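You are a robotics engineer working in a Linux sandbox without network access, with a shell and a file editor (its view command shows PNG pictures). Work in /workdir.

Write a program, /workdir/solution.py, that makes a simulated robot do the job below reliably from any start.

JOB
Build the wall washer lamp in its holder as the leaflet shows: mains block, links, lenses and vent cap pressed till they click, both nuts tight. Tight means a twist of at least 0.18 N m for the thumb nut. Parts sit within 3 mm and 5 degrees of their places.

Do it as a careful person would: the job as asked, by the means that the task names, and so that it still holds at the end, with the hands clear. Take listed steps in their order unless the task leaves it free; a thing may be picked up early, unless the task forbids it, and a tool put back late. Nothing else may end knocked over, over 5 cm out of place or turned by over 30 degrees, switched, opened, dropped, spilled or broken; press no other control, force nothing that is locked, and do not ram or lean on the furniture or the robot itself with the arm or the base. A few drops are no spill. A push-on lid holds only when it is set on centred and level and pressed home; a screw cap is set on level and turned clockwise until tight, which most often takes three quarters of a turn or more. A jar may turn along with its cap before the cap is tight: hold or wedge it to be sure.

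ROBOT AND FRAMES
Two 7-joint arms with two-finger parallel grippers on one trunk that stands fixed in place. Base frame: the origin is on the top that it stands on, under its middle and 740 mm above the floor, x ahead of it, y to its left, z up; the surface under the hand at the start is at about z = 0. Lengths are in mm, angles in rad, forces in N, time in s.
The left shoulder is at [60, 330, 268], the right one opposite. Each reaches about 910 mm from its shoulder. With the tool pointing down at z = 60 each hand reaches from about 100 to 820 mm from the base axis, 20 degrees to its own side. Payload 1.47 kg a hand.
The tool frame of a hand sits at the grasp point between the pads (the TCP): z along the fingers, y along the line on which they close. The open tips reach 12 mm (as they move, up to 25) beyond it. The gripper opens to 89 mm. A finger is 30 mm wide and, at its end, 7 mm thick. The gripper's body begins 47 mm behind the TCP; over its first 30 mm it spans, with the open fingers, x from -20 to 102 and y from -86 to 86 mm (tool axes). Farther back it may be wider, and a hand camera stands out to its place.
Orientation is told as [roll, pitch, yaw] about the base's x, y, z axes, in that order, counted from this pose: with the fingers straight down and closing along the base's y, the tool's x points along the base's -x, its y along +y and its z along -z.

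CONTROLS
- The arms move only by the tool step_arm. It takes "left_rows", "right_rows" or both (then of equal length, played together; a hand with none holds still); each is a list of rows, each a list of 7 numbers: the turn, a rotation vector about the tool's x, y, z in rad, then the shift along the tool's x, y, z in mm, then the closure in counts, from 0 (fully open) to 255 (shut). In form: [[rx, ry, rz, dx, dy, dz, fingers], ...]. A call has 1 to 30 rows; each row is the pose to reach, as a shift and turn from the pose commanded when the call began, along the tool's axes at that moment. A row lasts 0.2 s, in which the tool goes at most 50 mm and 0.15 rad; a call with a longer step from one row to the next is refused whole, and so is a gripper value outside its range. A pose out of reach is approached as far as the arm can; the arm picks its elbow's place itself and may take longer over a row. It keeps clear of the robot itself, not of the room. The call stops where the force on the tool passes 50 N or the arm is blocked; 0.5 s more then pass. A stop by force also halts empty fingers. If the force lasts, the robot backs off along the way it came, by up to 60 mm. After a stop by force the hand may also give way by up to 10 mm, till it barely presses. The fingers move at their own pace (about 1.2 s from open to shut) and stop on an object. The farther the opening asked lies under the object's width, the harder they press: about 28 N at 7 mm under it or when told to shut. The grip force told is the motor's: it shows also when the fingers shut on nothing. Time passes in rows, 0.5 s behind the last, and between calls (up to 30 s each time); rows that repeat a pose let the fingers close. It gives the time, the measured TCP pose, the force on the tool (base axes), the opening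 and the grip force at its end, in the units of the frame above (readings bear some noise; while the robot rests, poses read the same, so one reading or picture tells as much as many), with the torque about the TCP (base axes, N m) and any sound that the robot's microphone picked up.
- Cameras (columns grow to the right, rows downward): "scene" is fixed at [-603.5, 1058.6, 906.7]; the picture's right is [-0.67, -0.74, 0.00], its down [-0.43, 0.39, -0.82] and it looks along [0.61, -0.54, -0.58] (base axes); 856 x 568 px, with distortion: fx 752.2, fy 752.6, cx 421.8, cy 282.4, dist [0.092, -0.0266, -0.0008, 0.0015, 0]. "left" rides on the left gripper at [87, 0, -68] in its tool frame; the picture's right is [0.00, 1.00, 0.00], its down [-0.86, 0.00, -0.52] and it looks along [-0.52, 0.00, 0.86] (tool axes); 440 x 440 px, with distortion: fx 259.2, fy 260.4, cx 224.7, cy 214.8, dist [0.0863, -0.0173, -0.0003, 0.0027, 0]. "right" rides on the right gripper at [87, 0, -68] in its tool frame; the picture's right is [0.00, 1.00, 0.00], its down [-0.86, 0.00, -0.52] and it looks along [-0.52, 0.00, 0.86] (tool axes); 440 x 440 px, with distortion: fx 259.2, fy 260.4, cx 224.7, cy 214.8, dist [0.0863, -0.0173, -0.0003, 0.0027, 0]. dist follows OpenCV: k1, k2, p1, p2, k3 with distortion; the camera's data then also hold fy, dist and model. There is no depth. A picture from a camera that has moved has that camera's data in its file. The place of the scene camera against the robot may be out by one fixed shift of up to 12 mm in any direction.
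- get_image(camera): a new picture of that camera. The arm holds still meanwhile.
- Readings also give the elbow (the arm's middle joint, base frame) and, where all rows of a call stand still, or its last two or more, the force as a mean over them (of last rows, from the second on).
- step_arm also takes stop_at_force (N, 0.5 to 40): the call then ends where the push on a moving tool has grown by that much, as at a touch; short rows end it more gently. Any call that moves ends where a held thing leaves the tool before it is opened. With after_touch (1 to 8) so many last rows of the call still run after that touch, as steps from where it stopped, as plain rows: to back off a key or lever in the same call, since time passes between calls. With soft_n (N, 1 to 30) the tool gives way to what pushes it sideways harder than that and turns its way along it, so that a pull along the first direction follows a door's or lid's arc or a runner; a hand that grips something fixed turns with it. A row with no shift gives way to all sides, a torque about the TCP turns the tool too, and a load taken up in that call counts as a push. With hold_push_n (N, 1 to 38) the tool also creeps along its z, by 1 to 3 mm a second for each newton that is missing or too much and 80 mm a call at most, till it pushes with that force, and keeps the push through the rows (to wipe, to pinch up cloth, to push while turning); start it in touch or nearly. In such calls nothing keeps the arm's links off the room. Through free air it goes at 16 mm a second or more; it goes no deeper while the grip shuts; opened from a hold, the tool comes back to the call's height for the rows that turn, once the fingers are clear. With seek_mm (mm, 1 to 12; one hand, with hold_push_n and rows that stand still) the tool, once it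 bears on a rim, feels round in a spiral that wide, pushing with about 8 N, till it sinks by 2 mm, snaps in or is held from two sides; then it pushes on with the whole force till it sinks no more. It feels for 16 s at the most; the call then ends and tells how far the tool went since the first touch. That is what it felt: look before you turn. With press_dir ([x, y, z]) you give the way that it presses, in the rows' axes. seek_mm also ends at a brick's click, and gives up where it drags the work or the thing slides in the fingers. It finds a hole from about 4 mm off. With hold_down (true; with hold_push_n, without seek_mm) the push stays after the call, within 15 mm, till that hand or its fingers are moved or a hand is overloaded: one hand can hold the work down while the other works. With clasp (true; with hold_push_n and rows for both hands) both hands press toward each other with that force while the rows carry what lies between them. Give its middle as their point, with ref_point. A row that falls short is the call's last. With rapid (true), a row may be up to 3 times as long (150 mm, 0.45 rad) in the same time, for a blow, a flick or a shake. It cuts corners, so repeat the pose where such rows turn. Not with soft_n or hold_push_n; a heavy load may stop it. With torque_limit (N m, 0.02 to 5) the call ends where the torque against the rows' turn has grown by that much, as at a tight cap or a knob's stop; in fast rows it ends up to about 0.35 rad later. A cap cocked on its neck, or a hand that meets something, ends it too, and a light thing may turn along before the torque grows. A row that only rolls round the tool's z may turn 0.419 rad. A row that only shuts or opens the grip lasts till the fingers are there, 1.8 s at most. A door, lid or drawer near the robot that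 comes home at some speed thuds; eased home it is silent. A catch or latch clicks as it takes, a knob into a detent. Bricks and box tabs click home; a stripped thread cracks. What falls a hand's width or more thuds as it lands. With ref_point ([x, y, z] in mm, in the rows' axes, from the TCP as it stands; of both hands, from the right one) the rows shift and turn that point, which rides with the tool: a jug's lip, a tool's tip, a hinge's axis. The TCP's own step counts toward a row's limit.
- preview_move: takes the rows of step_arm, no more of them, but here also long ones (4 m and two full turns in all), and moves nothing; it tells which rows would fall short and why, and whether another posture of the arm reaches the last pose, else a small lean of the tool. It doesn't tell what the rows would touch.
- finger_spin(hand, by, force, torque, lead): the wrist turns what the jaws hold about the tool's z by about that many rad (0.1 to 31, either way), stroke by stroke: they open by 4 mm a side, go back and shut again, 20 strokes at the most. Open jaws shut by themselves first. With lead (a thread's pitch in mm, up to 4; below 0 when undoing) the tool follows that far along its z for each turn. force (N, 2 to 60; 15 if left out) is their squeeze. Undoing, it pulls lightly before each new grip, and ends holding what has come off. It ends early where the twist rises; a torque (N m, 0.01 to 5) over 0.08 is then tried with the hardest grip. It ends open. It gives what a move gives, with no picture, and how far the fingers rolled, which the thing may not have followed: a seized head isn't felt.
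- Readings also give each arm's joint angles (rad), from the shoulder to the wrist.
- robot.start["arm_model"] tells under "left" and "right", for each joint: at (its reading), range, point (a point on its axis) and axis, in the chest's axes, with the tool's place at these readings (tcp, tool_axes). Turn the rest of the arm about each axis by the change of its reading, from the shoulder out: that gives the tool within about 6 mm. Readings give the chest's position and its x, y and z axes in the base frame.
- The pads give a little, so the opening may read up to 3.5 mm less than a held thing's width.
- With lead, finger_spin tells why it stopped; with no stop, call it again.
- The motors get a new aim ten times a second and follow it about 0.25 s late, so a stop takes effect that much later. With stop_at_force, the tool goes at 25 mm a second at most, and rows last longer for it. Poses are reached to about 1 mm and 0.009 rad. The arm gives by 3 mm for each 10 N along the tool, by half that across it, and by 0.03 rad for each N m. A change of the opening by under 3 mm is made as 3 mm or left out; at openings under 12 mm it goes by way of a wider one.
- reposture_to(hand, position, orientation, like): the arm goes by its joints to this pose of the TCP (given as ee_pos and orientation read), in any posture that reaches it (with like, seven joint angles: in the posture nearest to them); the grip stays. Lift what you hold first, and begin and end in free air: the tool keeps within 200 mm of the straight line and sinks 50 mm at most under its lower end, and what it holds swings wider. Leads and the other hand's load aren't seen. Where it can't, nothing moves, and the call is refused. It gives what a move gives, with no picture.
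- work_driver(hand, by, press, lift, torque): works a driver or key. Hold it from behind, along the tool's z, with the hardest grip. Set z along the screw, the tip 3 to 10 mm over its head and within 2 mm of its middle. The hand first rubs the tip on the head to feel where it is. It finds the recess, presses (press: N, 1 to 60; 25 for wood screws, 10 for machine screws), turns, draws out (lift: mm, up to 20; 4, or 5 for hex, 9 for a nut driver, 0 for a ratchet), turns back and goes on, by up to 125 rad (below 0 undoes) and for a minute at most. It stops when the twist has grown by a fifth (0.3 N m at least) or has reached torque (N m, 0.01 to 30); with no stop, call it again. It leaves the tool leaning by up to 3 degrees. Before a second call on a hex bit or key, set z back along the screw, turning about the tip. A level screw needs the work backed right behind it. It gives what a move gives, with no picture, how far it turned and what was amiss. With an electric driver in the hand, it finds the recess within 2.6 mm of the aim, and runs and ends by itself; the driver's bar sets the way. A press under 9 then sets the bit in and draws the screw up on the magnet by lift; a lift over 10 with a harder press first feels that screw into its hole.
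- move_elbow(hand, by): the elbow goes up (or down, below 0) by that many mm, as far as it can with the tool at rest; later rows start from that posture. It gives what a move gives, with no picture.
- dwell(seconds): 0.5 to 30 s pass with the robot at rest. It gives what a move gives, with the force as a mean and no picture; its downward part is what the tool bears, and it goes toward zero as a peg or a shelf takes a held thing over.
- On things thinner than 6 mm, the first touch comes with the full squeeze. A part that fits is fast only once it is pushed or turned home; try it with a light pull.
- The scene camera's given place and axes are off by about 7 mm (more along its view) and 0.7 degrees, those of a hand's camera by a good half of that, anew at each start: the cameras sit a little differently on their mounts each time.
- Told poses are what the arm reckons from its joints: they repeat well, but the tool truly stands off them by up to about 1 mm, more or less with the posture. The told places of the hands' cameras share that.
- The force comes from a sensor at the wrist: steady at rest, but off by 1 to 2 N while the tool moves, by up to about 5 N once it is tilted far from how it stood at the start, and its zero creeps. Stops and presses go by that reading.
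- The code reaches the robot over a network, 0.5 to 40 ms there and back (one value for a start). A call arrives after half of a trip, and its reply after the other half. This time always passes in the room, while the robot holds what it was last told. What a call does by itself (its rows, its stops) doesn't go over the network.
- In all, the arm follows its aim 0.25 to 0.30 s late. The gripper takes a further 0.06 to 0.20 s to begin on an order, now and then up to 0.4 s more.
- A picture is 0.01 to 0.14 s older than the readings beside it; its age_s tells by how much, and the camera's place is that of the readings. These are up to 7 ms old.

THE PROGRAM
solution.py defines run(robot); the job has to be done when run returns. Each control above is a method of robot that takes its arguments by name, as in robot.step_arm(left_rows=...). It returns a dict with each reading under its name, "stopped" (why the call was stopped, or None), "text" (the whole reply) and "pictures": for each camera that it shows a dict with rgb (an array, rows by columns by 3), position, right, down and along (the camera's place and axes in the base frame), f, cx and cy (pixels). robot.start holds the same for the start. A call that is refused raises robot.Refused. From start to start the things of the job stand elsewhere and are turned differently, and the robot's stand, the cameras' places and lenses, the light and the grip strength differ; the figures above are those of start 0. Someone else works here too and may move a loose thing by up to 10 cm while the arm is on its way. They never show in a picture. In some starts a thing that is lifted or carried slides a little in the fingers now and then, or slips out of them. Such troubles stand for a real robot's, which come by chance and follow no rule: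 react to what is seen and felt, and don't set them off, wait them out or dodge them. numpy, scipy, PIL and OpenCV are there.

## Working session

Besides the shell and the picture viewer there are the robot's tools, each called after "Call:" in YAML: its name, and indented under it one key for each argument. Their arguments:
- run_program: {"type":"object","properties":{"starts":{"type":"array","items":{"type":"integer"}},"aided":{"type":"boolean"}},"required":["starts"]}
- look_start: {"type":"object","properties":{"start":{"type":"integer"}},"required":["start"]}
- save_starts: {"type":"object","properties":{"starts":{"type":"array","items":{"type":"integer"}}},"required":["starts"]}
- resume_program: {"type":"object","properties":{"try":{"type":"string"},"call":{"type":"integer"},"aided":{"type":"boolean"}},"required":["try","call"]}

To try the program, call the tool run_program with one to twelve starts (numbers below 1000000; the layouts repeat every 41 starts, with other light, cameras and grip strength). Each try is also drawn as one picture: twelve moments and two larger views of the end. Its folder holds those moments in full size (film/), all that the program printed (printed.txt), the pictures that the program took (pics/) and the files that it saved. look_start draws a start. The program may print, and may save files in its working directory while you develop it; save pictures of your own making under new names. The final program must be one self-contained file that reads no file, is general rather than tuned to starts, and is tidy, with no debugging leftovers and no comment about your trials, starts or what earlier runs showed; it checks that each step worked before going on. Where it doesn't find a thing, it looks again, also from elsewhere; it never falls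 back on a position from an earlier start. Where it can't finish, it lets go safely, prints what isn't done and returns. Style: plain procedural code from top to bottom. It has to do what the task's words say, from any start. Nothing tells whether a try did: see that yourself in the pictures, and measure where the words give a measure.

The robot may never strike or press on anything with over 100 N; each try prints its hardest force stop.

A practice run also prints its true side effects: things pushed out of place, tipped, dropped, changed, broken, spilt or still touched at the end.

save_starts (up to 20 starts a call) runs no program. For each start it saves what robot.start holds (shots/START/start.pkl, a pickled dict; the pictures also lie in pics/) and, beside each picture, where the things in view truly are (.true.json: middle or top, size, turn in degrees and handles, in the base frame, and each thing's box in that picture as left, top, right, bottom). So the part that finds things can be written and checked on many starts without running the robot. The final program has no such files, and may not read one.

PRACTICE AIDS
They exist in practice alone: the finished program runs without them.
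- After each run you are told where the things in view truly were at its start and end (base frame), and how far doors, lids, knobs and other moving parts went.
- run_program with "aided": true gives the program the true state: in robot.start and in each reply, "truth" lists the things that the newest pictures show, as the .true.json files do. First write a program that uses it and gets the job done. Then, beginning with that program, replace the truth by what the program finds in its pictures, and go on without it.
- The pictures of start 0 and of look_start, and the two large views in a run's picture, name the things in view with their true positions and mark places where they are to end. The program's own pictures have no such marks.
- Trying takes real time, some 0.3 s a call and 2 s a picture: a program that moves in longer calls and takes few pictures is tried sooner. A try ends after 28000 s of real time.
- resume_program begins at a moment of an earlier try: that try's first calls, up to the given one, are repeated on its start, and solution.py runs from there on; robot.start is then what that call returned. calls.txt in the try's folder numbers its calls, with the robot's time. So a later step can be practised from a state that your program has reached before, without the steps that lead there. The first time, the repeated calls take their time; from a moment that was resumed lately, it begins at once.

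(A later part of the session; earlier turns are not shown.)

```bash
cd /workdir && ./build.sh final && python3 lint.py solution.py | grep -v -E "shadows .* (x|y|colour)$"; cat src/1_base.py src/2_vision.py
```

```text
unused []
long lines []
"""Builds the wall washer lamp in its holder, in the order of the leaflet.

The hand cameras survey the bench and are calibrated on the coloured dots of
the lamp's base. Each part is then measured from close by, picked up, set on
its seat by touch, pressed or screwed home, and checked.

Poses are 4 x 4 matrices in the base frame (mm, rad). A part's frame lies at
the middle of its underside, with x along the lamp once it is built in. A
hand's frame lies at the TCP, with z up the wrist and x toward the camera. The
lamp's frame lies on the bench under the green dot, with x toward the blue dot.
"""
from functools import lru_cache
from itertools import chain, islice, product
from types import SimpleNamespace as Record

import cv2
import numpy as np
from scipy import ndimage
from scipy.optimize import least_squares
from scipy.spatial.transform import Rotation

PI = np.pi


class Failed(Exception):
    """A step did not work."""


# ---------------------------------------------------------------- geometry

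def wrap(angle):
    return (angle + PI) % (2 * PI) - PI


def frame(x=0.0, y=0.0, z=0.0, heading=0.0, tilt=0.0, roll=0.0):
    """The pose that is rolled about x, tilted about y, turned about z and then shifted."""
    (ch, ct, cr), (sh, st, sr) = np.cos([heading, tilt, roll]), np.sin([heading, tilt, roll])
    return np.array([[ch * ct, ch * st * sr - sh * cr, ch * st * cr + sh * sr, x],
                     [sh * ct, sh * st * sr + ch * cr, sh * st * cr - ch * sr, y],
                     [-st, ct * sr, ct * cr, z],
                     [0, 0, 0, 1]])


def inverse(pose):
    return np.linalg.inv(pose)


def place(pose, points):
    return np.asarray(points, float) @ pose[:3, :3].T + pose[:3, 3]


def heading_of(pose):
    return np.arctan2(pose[1, 0], pose[0, 0])


def tilt_of(pose):
    return -np.arcsin(np.clip(pose[2, 0], -1, 1))


def lean_of(pose):
    return np.arccos(np.clip(pose[2, 2], -1, 1))


def shifted(pose, x=0.0, y=0.0, z=0.0):
    return frame(x, y, z) @ pose


def distance(a, b):
    return np.linalg.norm(a[:2, 3] - b[:2, 3])


def lowest(pose, points):
    return place(pose, points)[:, 2].min()


def disc(radius, z, x=0.0, y=0.0, count=32):
    angle = np.arange(count) * 2 * PI / count
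    return np.c_[x + radius * np.cos(angle), y + radius * np.sin(angle), np.full(count, z)]


def oblong(length, width, z, x=0.0, y=0.0):
    return np.array([[1, 1, 0], [-1, 1, 0], [-1, -1, 0], [1, -1, 0]]) * [length / 2, width / 2, 0] + [x, y, z]


def prism(outline, *levels):
    """A convex body from (size ..., z) levels of a disc or an oblong."""
    return np.vstack([outline(*level) for level in levels])


# ---------------------------------------------------------------- the lamp and its parts

PLATE, STUD_TOP, LAMP_MIDDLE = 24.0, 83.0, -43.0
DOTS = {"red": -62.0, "green": 0.0, "blue": 62.0}
STUDS = (-191.0, 105.0)
WINDOWS = [x - LAMP_MIDDLE for x in DOTS.values()]


def shape(colour, bodies, marks=(), under=(), turns=1, tipped=()):
    """Convex bodies, outlines on the top and on the underside, how many turns about z look alike
    (0: all), and the tilts and rolls in degrees at which the shape can rest besides upright."""
    points = np.vstack(bodies)
    rests = [frame(0, 0, 0, 0, *np.radians(angles)) for angles in tipped]
    rests = [shifted(rest, *-place(rest, points).mean(0)[:2], -place(rest, points)[:, 2].min()) for rest in rests]
    return Record(colour=colour, bodies=bodies, marks=[*marks, *(mark[::-1] for mark in under)], turns=turns, points=points,
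                  rests=[frame()] + rests, height=points[:, 2].max(), radius=np.hypot(*points[:, :2].T).max())


BOX_RESTS, ROUND_RESTS = [(0, 180), (0, 90), (-90, 0)], [(180, 0), (90, 0)]


def module_shape(colour):
    holes = [[disc(2.4, z, -18, 15), disc(2.4, z, 18, -15)] for z in (9, 0)]
    return shape(colour, [prism(oblong, (50, 42, 0), (50, 42, 9)), prism(disc, (10, 9), (10, 12), (8, 14))],
                 [disc(5.5, 14)] + holes[0], holes[1], 2, BOX_RESTS)


SHAPES = {
    "driver": shape("pale", [prism(oblong, (41, 40, 0, -4), (41, 40, 20.5, -4), (38, 37, 22, -4)),
                             prism(oblong, (8, 40, 0, 20.5), (8, 40, 9, 20.5))],
                    [oblong(6, 12, 9, 21)], [], 1, BOX_RESTS + [(0, -90)]),
    "mains block": shape("orange", [prism(oblong, (16, 36, 0), (16, 36, 17), (14, 34, 18))],
                         [disc(3, 18, 0, y) for y in (-11, 0, 11)], [disc(2.4, 0, 0, y) for y in (-11, 11)], 2, BOX_RESTS),
    "red module": module_shape("red"),
    "green module": module_shape("green"),
    "blue module": module_shape("blue"),
    "link": shape("yellow", [prism(oblong, (20, 16, 0), (20, 16, 13.2), (18.4, 14.4, 14))],
                  [oblong(4, 9, 14)], [oblong(4, 9, 0)], 2, BOX_RESTS),
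    "reflector": shape("dark", [prism(disc, (19, 0), (19, 19.5), (18.5, 20))], [disc(16, 20)], [disc(11.7, 0)], 0, ROUND_RESTS),
    "lens": shape("pale", [prism(disc, (19, 4), (19, 12)), prism(disc, (14.5, 0), (14.5, 4)),
                           prism(disc, (13, 12), (9, 14.4), (3, 16))], [], [], 0, ROUND_RESTS),
    "nut": shape("pale", [prism(disc, (12.7, 6), (12.7, 18)), prism(disc, (8, 0), (8, 6))],
                 [disc(4.1, 18)], [disc(8, 0)], 0, ROUND_RESTS + [(52, 0)]),
    "vent cap": shape("pale", [prism(disc, (11, 0), (11, 13), (8, 16))], [], [disc(5.6, 0)], 0, ROUND_RESTS),
    "cover": shape("plain", [prism(oblong, (320.5, 58, 0), (320.5, 58, 41.4)), prism(disc, (5, 41.4, -90), (5, 50.5, -90))],
                   [disc(15.4, 41.4, x) for x in WINDOWS] + [disc(4.2, 41.4, x) for x in (-148, 148)]),
    "pins": shape(None, [disc(1.8, 7, 0, y) for y in (-11, 11)]),
    "dot": shape(None, [disc(7.7, 0)]),
    "post": shape(None, [prism(oblong, (10, 16, 0), (10, 16, 9))]),
    "stud": shape(None, [disc(4, 0)]),
    "spigot": shape(None, [disc(5, 0)], [disc(2.45, 0)]),
}


def leaflet_step(kind, x, z, feature, feature_x, feature_z, fastening=None):
    """A part, its seat along the lamp, the feature by which the seat is measured, and how the part is made fast."""
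    return Record(kind=kind, seat=frame(x, 0, z), feature=feature, feature_at=frame(feature_x, 0, feature_z), fastening=fastening)


STEPS = [
    leaflet_step("driver", -123, PLATE, "post", -93, PLATE),
    leaflet_step("mains block", -167, PLATE, "pins", -167, PLATE, "press"),
    *(leaflet_step(f"{colour} module", x, PLATE, "dot", x, PLATE) for colour, x in DOTS.items()),
    *(leaflet_step("link", x - 31, 33, "post", x - 31, PLATE, "press") for x in DOTS.values()),
    *(leaflet_step("reflector", x, 33, f"{colour} module", x, PLATE) for colour, x in DOTS.items()),
    *(leaflet_step("lens", x, 49, "reflector", x, 33, "press") for x in DOTS.values()),
    leaflet_step("cover", LAMP_MIDDLE, PLATE, "stud", STUDS[0], STUD_TOP),
    *(leaflet_step("nut", x, 65.4, "stud", x, STUD_TOP, "screw") for x in STUDS),
    leaflet_step("vent cap", -133, 65.4, "spigot", -133, 74.5, "press"),
]


# ---------------------------------------------------------------- pictures

def make_view(picture, mount):
    """A picture with its camera, whose told place is corrected by the mount's shift and turn."""
    told = np.eye(4)
    told[:3] = np.column_stack([picture[key] for key in ("right", "down", "along", "position")])
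    view = Record(rgb=np.asarray(picture["rgb"], np.float32), told=told, colours=None,
                  focal=np.array([picture["f"], picture.get("fy", picture["f"])]),
                  centre=np.array([picture["cx"], picture["cy"]]),
                  dist=np.array(picture.get("dist", np.zeros(5)), float))
    view.pose = told @ frame(*mount)
    return view


def project(view, points):
    local = (np.asarray(points, float) - view.pose[:3, 3]) @ view.pose[:3, :3]
    depth = np.maximum(local[..., 2], 1e-3)
    x, y = np.clip(local[..., 0] / depth, -1.3, 1.3), np.clip(local[..., 1] / depth, -1.3, 1.3)
    k1, k2, p1, p2, k3 = view.dist
    r2 = x * x + y * y
    gain = 1 + r2 * (k1 + r2 * (k2 + r2 * k3))
    bent = np.stack([x * gain + 2 * p1 * x * y + p2 * (r2 + 2 * x * x),
                     y * gain + p1 * (r2 + 2 * y * y) + 2 * p2 * x * y], -1)
    return bent * view.focal + view.centre


def on_level(view, points, z):
    """Where the camera's lines of sight through the points meet the level z."""
    eye = view.pose[:3, 3]
    return eye + (points - eye) * ((z - eye[2]) / (points[..., 2] - eye[2]))[..., None]


def sample(image, pixels):
    pixels = np.asarray(pixels, np.float32)
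    grid = pixels if pixels.ndim == 3 else pixels[None]
    values = cv2.remap(image, grid[..., 0], grid[..., 1], cv2.INTER_LINEAR, borderMode=cv2.BORDER_REPLICATE)
    return values if pixels.ndim == 3 else values[0]


def in_picture(view, pixels, margin=2):
    return ((pixels >= margin) & (pixels <= np.array(view.rgb.shape[1::-1]) - 1 - margin)).all(-1)


def clear_of_gripper(x, y):
    """Whether a line of sight misses the lower edge and corners of the picture, which the gripper takes up."""
    return y < np.where(abs(x) > 0.36, 0.19, 0.68)


def in_clear_sight(view, pixels):
    return in_picture(view, pixels) & clear_of_gripper(*np.moveaxis((pixels - view.centre) / view.focal, -1, 0))


def ramp(value, low, high):
    return np.clip((value - low) / (high - low), 0, 1)


def colour_maps(view):
    """For each colour name, how much each pixel has that colour (0 to 1). Overexposed orange looks yellow."""
    if view.colours is None:
        hue, saturation, value = cv2.split(cv2.cvtColor(cv2.GaussianBlur(view.rgb, (0, 0), 0.7), cv2.COLOR_RGB2HSV))
        greenish = (abs(hue - 160) < 25) & (saturation > 0.3) & (value > 20)
        mat = [np.median(channel[greenish]) if greenish.mean() > 0.02 else usual
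               for channel, usual in ((hue, 160), (saturation, 0.6), (value, 80))]

        def band(low, high):
            off = abs((hue - (low + high) / 2 + 180) % 360 - 180) - (high - low) / 2
            return ramp(off, 3, -3) * ramp(saturation, 0.25, 0.4) * ramp(value, 12, 28)

        grey = ramp(saturation / mat[1], 0.62, 0.42)
        view.colours = {
            "red": band(-25, 10), "yellow": band(34, 70), "blue": band(200, 245),
            "orange": np.maximum(band(11, 33), band(11, 58) * ramp(value, 244, 251)),
            "green": band(95, mat[0] - 15) * ramp(value / mat[2], 0.4, 0.7),
            "mat": ramp(abs(hue - mat[0]), 22, 14) * (1 - grey),
            "dark": np.maximum(grey, ramp(value / mat[2], 0.55, 0.35)),
            "plain": grey, "pale": grey * ramp(value / mat[2], 0.55, 0.95), "value": value / mat[2], "saturation": saturation}
    return view.colours


def level_grid(centre, half, step, z):
    """Points of the level z around a centre; columns run along x, rows along y."""
    ticks = np.arange(-int(half / step), int(half / step) + 1) * step
    x, y = np.meshgrid(centre[0] + ticks, centre[1] + ticks)
    return np.dstack([x, y, np.full(x.shape, z)])


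def fill_hull(image, points, value=1):
    hull = cv2.convexHull(np.round(np.asarray(points) * 16).astype(np.int32))
    cv2.fillConvexPoly(image, hull, value, shift=4)


# ---------------------------------------------------------------- fitting shapes to pictures

def along_outline(view, corners, spacing=1.5):
    """Points along a closed outline, about a spacing apart in the picture, with their normals there."""
    pixels = project(view, corners)
    sides = np.roll(pixels, -1, 0) - pixels
    lengths = np.maximum(np.linalg.norm(sides, axis=1), 1e-6)
    ends = np.cumsum(lengths)
    count = int(np.clip(ends[-1] / spacing, 8, 260))
    at = (np.arange(count) + 0.5) * ends[-1] / count
    side = np.searchsorted(ends, at)
    part = 1 - (ends[side] - at) / lengths[side]
    points = corners[side] + (np.roll(corners, -1, 0) - corners)[side] * part[:, None]
    return points, sides[side][:, ::-1] * [1, -1] / lengths[side][:, None]


def marks_in_sight(view, form, pose):
    marks = [place(pose, mark) for mark in form.marks]
    ways = [(view.pose[:3, 3] - mark[0], np.cross(mark[1] - mark[0], mark[2] - mark[1])) for mark in marks]
    return [mark for mark, (sight, outward) in zip(marks, ways)
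            if sight @ outward > 0.3 * np.linalg.norm(sight) * np.linalg.norm(outward)]


def model_edges(view, form, pose):
    """The edges that a shape shows in a view: points in its own frame, normals, and which are marks."""
    bodies = [place(pose, body) for body in form.bodies]
    pixels = [project(view, body).astype(np.float32) for body in bodies]
    edges = []
    for body, own in zip(bodies, pixels):
        points, normals = along_outline(view, body[cv2.convexHull(own, returnPoints=False)[:, 0]])
        free = np.ones(len(points), bool)
        for other in pixels:
            if other is not own:
                hull = cv2.convexHull(other)
                free &= [cv2.pointPolygonTest(hull, tuple(pixel), True) < -0.2 for pixel in project(view, points)]
        edges.append((points[free], normals[free], np.zeros(free.sum(), bool)))
    for mark in marks_in_sight(view, form, pose):
        points, normals = along_outline(view, mark, 1.0)
        edges.append((points, normals, np.ones(len(points), bool)))
    points, normals, marks = (np.concatenate(column) for column in zip(*edges))
    seen = in_picture(view, project(view, points), 4)
    return place(inverse(pose), points[seen]), normals[seen], marks[seen]


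def edge_offsets(view, pixels, normals, reach):
    """How far along each normal the nearest strong edge lies, and how distinct it is (0 to 1)."""
    steps = np.arange(-reach - 1, reach + 1.01, 0.5)
    line = pixels[:, None] + normals[:, None] * steps[:, None]
    side = (normals[:, ::-1] * [1, -1])[:, None]
    profile = sum(sample(view.rgb, line + side * k) for k in (-1, 0, 1)) / 3
    slope = np.linalg.norm(profile[:, 2:] - profile[:, :-2], axis=2)
    before, middle, after = slope[:, :-2], slope[:, 1:-1], slope[:, 2:]
    peak = (middle >= before) & (middle > after)
    merit = peak * np.sqrt(middle) * np.exp(-0.6 * (steps[2:-2] / reach) ** 2)
    best = np.arange(len(pixels)), merit.argmax(1)
    bend = np.minimum(before[best] - 2 * middle[best] + after[best], -1e-3)
    offsets = steps[2:-2][best[1]] + np.clip(0.25 * (before[best] - after[best]) / bend, -0.5, 0.5)
    level = np.linalg.norm(profile[:, 2:-2][best], axis=1)
    return offsets, peak[best] * ramp(middle[best] / (level + 70), 0.025, 0.075)


def fit_edges(view, form, pose, free, margins=(4, 3, 2, 1.5, 1.5)):
    """Moves a pose along the free ones of (x, y, z, heading) till the shape's edges meet the picture's, whose
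    outline may be swollen or shrunk by glare. Returns the pose and the shares of outline and marks that are met."""
    units = np.diag([1, 1, 1, 0.02])[list(free)]
    outline = marks = 0.0
    for reach in margins:
        points, normals, is_mark = model_edges(view, form, pose)
        if len(points) < 8:
            return pose, 0.0, 0.0
        pivot = frame(*place(pose, [0, 0, form.height / 2]))
        local = inverse(pivot) @ pose
        pixels = project(view, place(pose, points))
        offsets, distinct = edge_offsets(view, pixels, normals, reach)
        slopes = np.column_stack([((project(view, place(pivot @ frame(*unit) @ local, points)) - pixels)
                                   * normals).sum(1) for unit in units])
        step, glare = np.zeros(len(units)), 0.0
        for width in (reach, reach / 2, reach / 3, reach / 3):
            weights = distinct / (1 + ((offsets - glare * ~is_mark - slopes @ step) / width) ** 2) ** 2
            step = np.linalg.solve(slopes.T * weights @ slopes + 0.2 * np.eye(len(units)),
                                   slopes.T * weights @ (offsets - glare * ~is_mark))
            glare = np.clip((weights * ~is_mark) @ (offsets - slopes @ step) / (weights @ ~is_mark + 2), -0.8, 0.8)
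        pose = pivot @ frame(*(step @ units)) @ local
        met = distinct * ramp(abs(offsets - glare * ~is_mark - slopes @ step), 1.4, 0.7)
        outline = met[~is_mark].mean() if (~is_mark).any() else met.mean()
        marks = met[is_mark].mean() if is_mark.any() else outline
    return pose, outline, marks


def pixel_size(view, point):
    return np.linalg.norm(point - view.pose[:3, 3]) / view.focal[0]


def colour_matches(view, form, guess, reach, headings):
    """For each heading, the pose near the guess at which the shape covers most of its colour and is
    rimmed by least of it: a list of (merit, pose)."""
    step = max(0.7, 0.8 * pixel_size(view, guess[:3, 3]), form.radius / 90)
    middle = place(guess, [0, 0, form.height / 2])
    rim = int(round(max(4 / step, 3)))
    half = int((form.radius * 1.25 + form.height) / step) + rim
    grid = level_grid(middle, reach + half * step, step, middle[2])
    pixels = project(view, grid)
    colour = sample(colour_maps(view)[form.colour], pixels) * in_picture(view, pixels, 0)
    matches = []
    for heading in headings:
        pose = frame(*middle, heading) @ frame(*-middle) @ guess
        inside = np.zeros((2 * half + 1,) * 2, np.uint8)
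        for body in form.bodies:
            fill_hull(inside, (on_level(view, place(pose, body), middle[2]) - middle)[:, :2] / step + half)
        around = cv2.dilate(inside, cv2.getStructuringElement(cv2.MORPH_ELLIPSE, (2 * rim + 1,) * 2)) - inside
        for mark in marks_in_sight(view, form, pose):
            fill_hull(inside, (on_level(view, mark, middle[2]) - middle)[:, :2] / step + half, 0)
        kernel = (inside / inside.sum() - 0.7 * around / max(around.sum(), 1)).astype(np.float32)
        response = cv2.matchTemplate(colour.astype(np.float32), kernel, cv2.TM_CCORR)
        _, merit, _, (column, row) = cv2.minMaxLoc(response)
        matches.append((merit, shifted(pose, *(grid[row + half, column + half] - middle))))
    return matches


def mean_at(view, name, pose, points):
    return float(sample(colour_maps(view)[name], project(view, place(pose, points))).mean())


def shade(view, pose, inner, outer, name="value"):
    """How a colour map at the inner points of a part compares with that at the outer ones."""
    return mean_at(view, name, pose, inner) / max(mean_at(view, name, pose, outer), 0.01)


def likeness(view, kind, pose):
    """Whether an upright part shows what tells this kind, so turned, from things of its size and colour (0 to 1)."""
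    if kind == "driver":
        pad = sample(view.rgb, project(view, place(pose, oblong(1, 5, 9, 22)))).mean(0)
        return ramp((pad[0] - pad[2]) / (pad.max() + 20), -0.05, 0.15)
    if kind == "link":
        return ramp(shade(view, pose, oblong(0.5, 5, 14), oblong(12, 5, 14)), 0.95, 0.7)
    if kind == "nut":
        return ramp(shade(view, pose, disc(1.5, 18), disc(8, 18)), 0.95, 0.7)
    if kind == "vent cap":
        return ramp(shade(view, pose, disc(1.5, 16), disc(7.5, 16)), 0.7, 0.95)
    if kind == "lens":
        return ramp(mean_at(view, "value", pose, np.vstack([disc(4, 15), disc(16, 12)])), 1.3, 1.8)
    if kind == "reflector":
        return ramp(mean_at(view, "value", pose, disc(17.8, 20)), 1.5, 1.1)
    if kind.endswith("module"):
        return ramp(mean_at(view, "plain", pose, disc(7.8, 14)), 0.05, 0.4)
    return 1.0


def shows_top(view, kind, pose):
    """Whether, seen from close by, a part in this upright pose shows its top and not its underside (0 to 1)."""
    if kind == "mains block":
        return ramp(mean_at(view, "pale", pose, np.vstack([disc(1.8, 18, 0, y, 8) for y in (-11, 0, 11)])), 0.1, 0.4)
    if kind == "link":
        strips, rim = (np.vstack([oblong(length, width, 14) for length in (12, 13, 14)]) for width in (7, 13.2))
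        return ramp(shade(view, pose, strips, rim, "saturation"), 0.98, 0.93)
    if kind == "reflector":
        return ramp(shade(view, pose, disc(15.5, 20), disc(11, 20)), 0.7, 1.4)
    if kind == "lens":
        return ramp(shade(view, pose, np.vstack([disc(8, 15), disc(11, 13)]), disc(16.5, 12)), 0.985, 0.955)
    if kind == "nut":
        return ramp(mean_at(view, "plain", pose, disc(6.2, 18)), 0.3, 0.7)
    return likeness(view, kind, pose)


def locate(view, kind, guess, reach, headings=None):
    """Looks for a part that rests as in the guess, within reach of it. Returns (merit from 0 to 1, pose)."""
    form = SHAPES[kind]
    turns = form.turns if abs(guess[2, 2]) > 0.999 else 1
    if headings is None:
        headings = np.arange(0, 2 * PI / turns - 1e-6, min(PI / 18, 6 / form.radius)) if turns else np.zeros(1)
    matches = colour_matches(view, form, guess, reach, headings)
    best, tried = (0.0, guess), []
    for index in np.argsort([-merit for merit, _ in matches]):
        cover, pose = matches[index]
        turn = headings[index] * turns
        if cover < 0.2 or any(abs(wrap(turn - other)) < 0.8 * turns for other in tried):
            continue
        tried.append(turn)
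        pose, outline, marks = fit_edges(view, form, pose, (0, 1, 3) if turns else (0, 1))
        merit = ramp(cover, 0.1, 0.7) * (marks + (0.4 if form.colour == "dark" else 0.7) * (outline - marks))
        merit *= 0.5 + 0.5 * likeness(view, kind, pose) if guess[2, 2] > 0.999 else 1
        if merit > best[0]:
            best = merit, pose
    return best


def identify(view, kind, point, reach, expected=None):
    """Looks for a part that may rest on any face, favouring the pose that is expected. Returns (merit, pose)."""
    form, fits = SHAPES[kind], []
    guesses = [(frame(*point) @ rest, None, 1.0) for rest in form.rests]
    for guess, headings, favour in guesses + [(expected, np.linspace(-0.3, 0.3, 5), 1.12)] * (expected is not None):
        merit, pose = locate(view, kind, guess, reach, headings)
        if pose[2, 2] > 0.999:
            merit *= 0.6 + 0.4 * shows_top(view, kind, pose)
        elif pose[2, 2] < -0.999:
            merit *= 1 - 0.4 * shows_top(view, kind, pose @ frame(0, 0, form.height, roll=PI))
        else:
            merit *= 0.9
        fits.append((merit * favour, merit, pose))
    note("identify", kind, [(round(np.degrees(lean_of(pose))), merit) for _, merit, pose in fits])  #dev
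    return max(fits, key=lambda fit: fit[0])[1:]
```

```bash
cd /workdir && cat src/3_room.py src/4_arm.py
```

```text
# ---------------------------------------------------------------- obstacles

MAST_POLE = frame(z=95, tilt=-0.35)


def block(pose, length, width, height, rounding=0.0):
    """A box that stands on the pose, with its upright edges rounded."""
    half = np.array([length, width, height]) / 2
    return Record(centre=place(pose, [0, 0, half[2]]), axes=pose[:3, :3], half=half, rounding=rounding,
                  extent=abs(pose[:3, :3]) @ half)


def pillar(pose, radius, height):
    return block(pose, 2 * radius, 2 * radius, height, radius)


def shape_blocks(form, pose):
    blocks = []
    for body in form.bodies:
        low, high = body.min(0), body.max(0)
        foot = pose @ frame(*(low + high)[:2] / 2, low[2])
        blocks.append(block(foot, *(high - low), (high - low)[0] / 2 if len(body) > 16 else 0.0))
    return blocks


def robot_blocks(arms):
    """The foot, plate and leaning pole of the mast, and the arms' columns with their flanges and plugs."""
    blocks = [pillar(frame(), 52, 75), block(frame(-25, 0, 70), 192, 64, 32), pillar(MAST_POLE, 27, 700)]
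    for arm in arms:
        foot = frame(*arm.shoulder[:2])
        blocks += [pillar(foot, 48, 330), pillar(foot, 63, 12), block(foot @ frame(-60), 90, 60, 60)]
    return blocks


def lamp_blocks(lamp):
    middle = lamp @ frame(LAMP_MIDDLE)
    return ([block(middle, 358, 96, PLATE), block(middle, 360, 102, 6), block(middle, 280, 42, PLATE + 18)]
            + [pillar(lamp @ frame(x), 7, STUD_TOP) for x in STUDS])


def lamp_surface(bench):
    """The holder with its stops and the lamp as far as it is built, without its small pins and ridges."""
    middle = bench.lamp @ frame(LAMP_MIDDLE)
    blocks = [block(middle, 360, 102, 6), block(middle, 328, 66, PLATE), block(middle, 358, 42, 20)]
    blocks += [block(middle @ frame(x), 36, 96, 20) for x in (-119, 0, 119)]
    blocks += [pillar(bench.lamp @ frame(x), 5, STUD_TOP) for x in STUDS]
    return blocks + [piece for part in bench.built for piece in shape_blocks(SHAPES[part.kind], part.pose)]


def low_obstacles(bench, besides=None):
    """The lamp as far as it is built, and the loose parts."""
    blocks = [] if bench.lamp is None else lamp_blocks(bench.lamp)
    for part in bench.built + bench.loose:
        if part is not besides:
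            blocks += shape_blocks(SHAPES[part.kind], part.pose)
    return blocks


def gap(obstacles, points, enough=30.0):
    """The least distance from the points to the obstacles, negative inside one."""
    least, low, high = enough, points.min(0), points.max(0)
    for obstacle in obstacles:
        near, far = obstacle.centre - obstacle.extent - least, obstacle.centre + obstacle.extent + least
        if (far < low).any() or (near > high).any():
            continue
        close = points[((points > near) & (points < far)).all(1)]
        if len(close):
            out = abs((close - obstacle.centre) @ obstacle.axes) - obstacle.half
            flat = out[:, :2] + obstacle.rounding
            side = np.hypot(*np.maximum(flat, 0).T) + np.minimum(flat.max(1), 0) - obstacle.rounding
            apart = np.hypot(np.maximum(side, 0), np.maximum(out[:, 2], 0)) + np.minimum(np.maximum(side, out[:, 2]), 0)
            least = min(least, apart.min())
            if least < 0:
                break
    return least


def box_surface(x, y, z, spacing):
    """Points on the faces of the box that spans the three ranges."""
    ticks = [np.linspace(low, high, int(np.ceil((high - low) / spacing)) + 1) for low, high in (x, y, z)]
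    points = np.stack(np.meshgrid(*ticks), -1).reshape(-1, 3)
    return points[(points == [x[0], y[0], z[0]]).any(1) | (points == [x[1], y[1], z[1]]).any(1)]


def tip_length(opening):
    """How far the fingertips reach beyond the TCP."""
    return np.interp(opening, [0, 19, 33, 44, 54, 68, 88.8], [24.7, 25.1, 24.7, 23.8, 22.3, 19.3, 12.2])


@lru_cache(maxsize=None)
def hand_points(opening):
    """Points on the fingers, the gripper's body, the camera and the wrist, in the hand's frame."""
    half, tip = opening / 2, -tip_length(opening)
    finger = np.vstack([box_surface((-15, 15), (half, half + 7), (tip, tip + 10), 7),
                        box_surface((-15, 15), (half, half + 13), (tip + 10, 20), 10),
                        *(box_surface((-16, 16), (half, min(half + out, 86)), (z, z + 12), 16)
                          for out, z in ((24, 20), (40, 32), (54, 44), (54, 62)))])
    body = np.vstack([box_surface((-21, 37), (-54, 54), (47, 77), 19), box_surface((-37, 37), (-54, 54), (77, 120), 19),
                      box_surface((-60, -37), (-30, 30), (80, 120), 20), box_surface((76, 110), (-14, 14), (64, 98), 12),
                      box_surface((37, 110), (-20, 20), (98, 125), 20),
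                      *(disc(48, z, count=16) for z in range(130, 300, 28))])
    return np.vstack([finger, finger * [1, -1, 1], body])


# ---------------------------------------------------------------- moving the arms

WIDE_OPEN, TRAVEL_HEIGHT = 88.8, 56.0
CAMERA_AHEAD, CAMERA_UP, CAMERA_TILT = 87.0, 68.0, 0.545
UPPER_ARM, FOREARM, WRIST_OFFSET, HAND_LENGTH = 297.7, 351.2, 76.0, 247.0
TIGHTEST_FOLD, EASY_FOLD = 92.0, 138.0


def make_arm(bench, name, side):
    shoulder = np.add(bench.reply["chest position"], bench.reply["arm_model"][name]["point"][0])
    return Record(bench=bench, name=name, side=side, shoulder=shoulder, mount=np.zeros(6),
                  opening=WIDE_OPEN, held=None, parked=False, dead_ends=[])


def reading(arm, name):
    return np.float64(arm.bench.reply[f"{arm.name}_{name}"])


def hand_pose(arm):
    roll, pitch, yaw = reading(arm, "orientation")
    return frame(*reading(arm, "ee_pos"), yaw, pitch, roll) @ frame(heading=PI)


def angles_of(pose):
    return Rotation.from_matrix(pose[:3, :3]).as_euler("ZYX")


def polar(arm, pose):
    """A hand's pose as bearing and distance from its arm's column, height, wrist turn, tilt and roll."""
    x, y = pose[:2, 3] - arm.shoulder[:2]
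    heading, tilt, roll = angles_of(pose)
    bearing = np.arctan2(y, x)
    return np.array([bearing, np.hypot(x, y), pose[2, 3], wrap(heading - bearing), tilt, roll])


def from_polar(arm, bearing, radius, z, turn=0.0, tilt=0.0, roll=0.0):
    x, y = arm.shoulder[:2] + radius * np.array([np.cos(bearing), np.sin(bearing)])
    return frame(x, y, z, bearing + turn, tilt, roll)


def wrist_of(arm, pose):
    """From the shoulder to the wrist joint."""
    up = pose[:3, 2]
    top = pose[:3, 3] + HAND_LENGTH * up - arm.shoulder
    outward = top * [1, 1, 0] - up * (top[:2] @ up[:2])
    return top - WRIST_OFFSET * outward / np.linalg.norm(outward)


def reach_left(arm, pose, fold=TIGHTEST_FOLD, width=WIDE_OPEN):
    """About how many mm the arm has to spare in this pose, with this width between the fingers; negative where it is
    out of reach, brings the wrist nearer to the shoulder than the fold, or comes too near the mast or a column."""
    wrist = wrist_of(arm, pose)
    span, wider = np.linalg.norm(wrist), min(width + 12, WIDE_OPEN)
    corners = [(width / 2 + 3, 7 - tip_length(width)), (wider / 2 + 3, 7 - tip_length(wider)), (0.3 * wider + 51, 50)]
    points = place(pose, [[0, 0, HAND_LENGTH]] + [[0, side * y, z] for y, z in corners for side in (1, -1)])
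    mast = np.outer(np.maximum(points[:, 2] - 80, 0), MAST_POLE[:2, 2])
    column, other = arm.shoulder[:2], arm.shoulder[:2] * [1, -1]
    turn = wrap(heading_of(pose) - np.arctan2(*(pose[:2, 3] - column)[::-1]))
    line, posts = points[0, :2] - column, np.array([mast[0], other]) - column
    apart = np.linalg.norm(posts - np.clip(posts @ line / (line @ line), 0, 1)[:, None] * line, axis=1) - [80, 190]
    near = min(np.hypot(*(points[:, :2] - post)[1:].T).min() - radius for post, radius in ((mast, 69), (column, 87), (other, 87)))
    return min(span - fold, 644 - span, np.hypot(*wrist[:2]) - 40, 150 * (2.6 - abs(turn)), *apart, 2 * near)


def easy_posture(arm, pose):
    """Joint angles near the pose with the elbow upright over the line to the hand."""
    wrist = wrist_of(arm, pose)
    span = np.linalg.norm(wrist)
    lift = np.arccos(np.clip((UPPER_ARM ** 2 + span ** 2 - FOREARM ** 2) / (2 * UPPER_ARM * span), -1, 1))
    bend = np.arccos(np.clip((span ** 2 - UPPER_ARM ** 2 - FOREARM ** 2) / (2 * UPPER_ARM * FOREARM), -1, 1))
    shoulder, elbow = np.arccos(wrist[2] / span) - lift - 0.177, bend + 0.4
    bearing, _, _, turn, _, _ = polar(arm, pose)
    return [-arm.side * bearing, shoulder, 0.0, elbow, 0.0, PI - shoulder - elbow, arm.side * turn]


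def reposture(arm, pose):
    """Goes by the joints to a pose high above the bench. Returns whether the robot found a way."""
    orientation = angles_of(pose @ frame(heading=PI))[::-1]
    try:
        arm.bench.reply = arm.bench.robot.reposture_to(
            hand=arm.name, position=pose[:3, 3].tolist(), orientation=orientation.tolist(),
            like=[float(angle) for angle in easy_posture(arm, pose)])
    except arm.bench.robot.Refused:
        return False
    return True


def has_hold(arm):
    return abs(reading(arm, "grip_width") - arm.held.width) < 4.5


def rows_to(arm, poses):
    closure = int(np.clip(round(255 * (1 - arm.opening / WIDE_OPEN)), 0, 255))
    steps = inverse(hand_pose(arm)) @ np.array(poses)
    turns = Rotation.from_matrix(steps[:, :3, :3]).as_rotvec()
    for before, turn in zip(turns, turns[1:]):
        if before @ turn < -2:
            turn *= 1 - 2 * PI / np.linalg.norm(turn)
    moves = np.c_[turns, steps[:, :3, 3]] * [1, -1, -1, 1, -1, -1]
    return {f"{arm.name}_rows": [move + [closure] for move in moves.tolist()]}


def can_follow(arm, poses):
    """Whether the robot itself expects the hand to get through these poses."""
    reply = arm.bench.robot.preview_move(**rows_to(arm, poses))
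    if "fall short" in reply["text"]: note("preview", polar(arm, poses[-1]), reply["text"][-200:])  #dev
    return "fall short" not in reply["text"]


def play(arm, poses, **options):
    """Moves the hand through the poses, one row for each. Returns why it was stopped, if it was."""
    for first in range(0, len(poses), 22):
        reply = arm.bench.reply = arm.bench.robot.step_arm(**rows_to(arm, poses[first:first + 22]), **options)
        arm.bench.heard += " ".join(line for line in reply["text"].splitlines() if line.startswith("heard"))
        if arm.held and not has_hold(arm):
            kind, arm.held, arm.bench.lost = arm.held.kind, None, hand_pose(arm)
            arm.bench.fallen.add(kind)
            note("DROP", kind, hand_pose(arm)[:3, 3], reading(arm, "grip_width"), reply["stopped"])  #dev
            raise Failed(f"the {kind} left the fingers")
        if reply["stopped"]:
            return reply["stopped"]
    return None


def set_opening(arm, opening, **options):
    arm.opening = min(opening, WIDE_OPEN)
    play(arm, [hand_pose(arm)] * 2, **options)


def turn_between(a, b):
    return np.arccos(np.clip((np.trace(a[:3, :3].T @ b[:3, :3]) - 1) / 2, -1, 1))


def arc(arm, start, end, bulge=0.0, stride=40.0):
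    """Poses from start to end, a stride apart at most, that swing round the arm's column."""
    first, last = polar(arm, start), polar(arm, end)

    def at(parts):
        return [from_polar(arm, *(first + (last - first) * t + [0, bulge * np.sin(PI * t), 0, 0, 0, 0])) for t in parts]

    coarse = at(np.linspace(0, 1, 9))
    pace = max(max(np.linalg.norm(b[:3, 3] - a[:3, 3]) / stride, turn_between(a, b) / (0.13 * stride / 40))
               for a, b in zip(coarse, coarse[1:]))
    steps = np.r_[0.5, np.ones(int(8 * pace)), 0.5]
    return at(np.cumsum(steps) / steps.sum())


def carried_points(arm):
    """Points on the hand and on what it holds, with the fingers anywhere on their way to the opening asked."""
    opening = reading(arm, "grip_width")
    if arm.held:
        hull = SHAPES[arm.held.kind].points
        return np.vstack([hand_points(round(opening)), place(arm.held.in_hand, box_surface(*zip(hull.min(0), hull.max(0)), 9))])
    openings = np.linspace(opening, arm.opening, int(np.ceil(abs(opening - arm.opening) / 30 - 0.1)) + 1)
    return np.vstack([hand_points(round(between)) for between in openings])


def is_free(bench, poses, points, room, besides=None):
    """Whether the points keep this much room from the bench and what lies on it, in all the poses."""
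    cloud = np.vstack([place(pose, points) for pose in poses])
    return (cloud[:, 2].min() > room and gap(bench.tall, cloud, 1) > 0
            and gap(low_obstacles(bench, besides), cloud, room + 1) > room)


def at_least(pose, z):
    return shifted(pose, z=max(z - pose[2, 3], 0))


def drawn_back(pose):
    """A hand that leans under a column to grip is drawn back along its fingers before it goes straight up."""
    tilt = tilt_of(pose)
    return pose @ frame(z=55 * (tilt > 0.15 or (-0.75 < tilt < -0.15 and pose[2, 3] < 100)))


def free_ways(arm, goal):
    """Free ways to the goal, lowest first, as legs: back and up, round the column, down and in."""
    start, points = hand_pose(arm), carried_points(arm)
    out, back = (drawn_back(pose) if is_free(arm.bench, [drawn_back(pose)], points, 1) else pose for pose in (start, goal))
    for level in min(out[2, 3], back[2, 3]) + np.r_[0:120:15, 120:390:45]:
        up, over = at_least(out, level), at_least(back, level)
        if gap(arm.bench.tall, place(over, points), 1) < 0:
            return
        if min(lowest(up, points), lowest(over, points)) < TRAVEL_HEIGHT or not is_free(arm.bench, [over], points, 10):
            continue
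        for bulge in (0, 70, -70, 140):
            poses = arc(arm, up, over, bulge, 18)
            spare = [reach_left(arm, pose, width=arm.opening) for pose in [up] + poses]
            if min(spare) > min(spare[0], spare[-1], 0) - 4 and spare[-1] > -8 and is_free(arm.bench, poses, points, 10):
                yield [(start, out, 0), (out, up, 0), (up, over, bulge), (over, back, 0), (back, goal, 0)]


def go(arm, goal, onward=()):
    """Takes a free way to the goal after which the onward poses are in reach too. Returns whether it got there."""
    for legs in islice(free_ways(arm, goal), 5):
        (_, out, _), (_, up, _), swing, (over, back, _), _ = legs
        poses = arc(arm, *swing)
        if can_follow(arm, [out, up] + poses[::len(poses) // 16 + 1] + [over, back, goal, *onward]):
            break
    else:
        return False
    for start, end, bulge in legs:
        if np.linalg.norm(end[:3, 3] - start[:3, 3]) > 0.5 or turn_between(start, end) > 0.01:
            sinks = end[2, 3] < start[2, 3] and lowest(end, carried_points(arm)) < TRAVEL_HEIGHT
            guard = {"stop_at_force": 8} if sinks else {}
            stopped = play(arm, arc(arm, start, end, bulge, 30 if arm.held else 42) + [end], **guard)
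            if stopped or np.linalg.norm(hand_pose(arm)[:3, 3] - end[:3, 3]) > 6:
                note("TROUBLE go", stopped, hand_pose(arm)[:3, 3] - end[:3, 3])  #dev
                arm.bench.lost = hand_pose(arm)
                rise(arm, 20)
                return False
    return True


def straighten(arm, bearing):
    """Takes the hand high over the bench near this bearing, with the elbow over the line to it."""
    note("straighten", arm.name, reading(arm, "joint angles"))  #dev
    here, bearing = (arm.side * max(arm.side * angle, -1.1) for angle in (polar(arm, hand_pose(arm))[0], bearing))
    if not go(arm, from_polar(arm, here, 320, 330)):
        rise(arm, max(200 - hand_pose(arm)[2, 3], 1))
    for between in np.linspace(here, bearing, int(abs(bearing - here) / 1.3) + 2)[1:]:
        reposture(arm, from_polar(arm, between, 320, 330))


def parking_pose(arm):
    return from_polar(arm, arm.side * 1.15, 320, 330)


def park(arm):
    if not arm.parked and (not go(arm, parking_pose(arm)) or abs(reading(arm, "joint angles")[2]) > 0.3):
        straighten(arm, arm.side * 1.15)
    arm.parked = True


def ruled_out(arm, pose, within):
    """Whether the arm has already failed to get to much the same pose."""
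    return any(np.linalg.norm(pose[:3, 3] - other[:3, 3]) < within and turn_between(pose, other) < 0.12 for other in arm.dead_ends)


def reaches(arm, goal, *onward):
    """Takes the hand to the goal through free air, with the other arm out of the way. Returns whether it found a way."""
    for other in arm.bench.arms:
        if other is not arm:
            park(other)
    arm.parked = False
    bearing, radius = polar(arm, goal)[:2]
    askew = abs(reading(arm, "joint angles")[2]) + abs(bearing - polar(arm, hand_pose(arm))[0]) / 2
    if (radius > 240 or askew < 0.8 or arm.held) and go(arm, goal, onward):
        return True
    if askew > 0.3:
        straighten(arm, bearing)
        if go(arm, goal, onward):
            return True
    arm.dead_ends += [goal, *onward]
    return False


def travel(arm, goal, *onward):
    if not reaches(arm, goal, *onward):
        raise Failed(f"the {arm.name} hand has no free way")


def settle(arm, goal, within=0.3, lever=40.0):
    """Corrects the hand's pose till it is off sideways by less than this, also at the lever's end."""
    for _ in range(5):
        pose = hand_pose(arm)
        tips = place(pose, [0, 0, -25]) - place(goal, [0, 0, -25])
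        twist = lever * abs(wrap(heading_of(pose) - heading_of(goal)))
        if max(np.hypot(*tips[:2]), twist, abs(tips[2]) / 3, 25 * turn_between(pose, goal)) < within:
            return
        play(arm, [goal] * 2)


def height_over(arm, goal):
    return hand_pose(arm)[2, 3] - goal[2, 3]


def glide(arm, shift, force, stride):
    """Shifts the hand in a straight line, or till it touches something. Returns whether it did."""
    pose, count = hand_pose(arm), int(np.clip(np.ceil(np.linalg.norm(shift) / stride), 1, 22))
    return play(arm, [shifted(pose, *np.multiply(shift, k / count)) for k in range(1, count + 1)], stop_at_force=force) is not None


def lower(arm, depth, force=4.0, stride=1.0):
    return glide(arm, [0, 0, -depth], force, stride)


def rise(arm, height, stride=12.0):
    pose = hand_pose(arm)
    play(arm, [shifted(pose, z=z) for z in np.linspace(0, height, int(np.ceil(height / stride)) + 1)[1:]])


def take_view(arm):
    return make_view(arm.bench.robot.get_image(camera=arm.name)["pictures"][arm.name], arm.mount)
```

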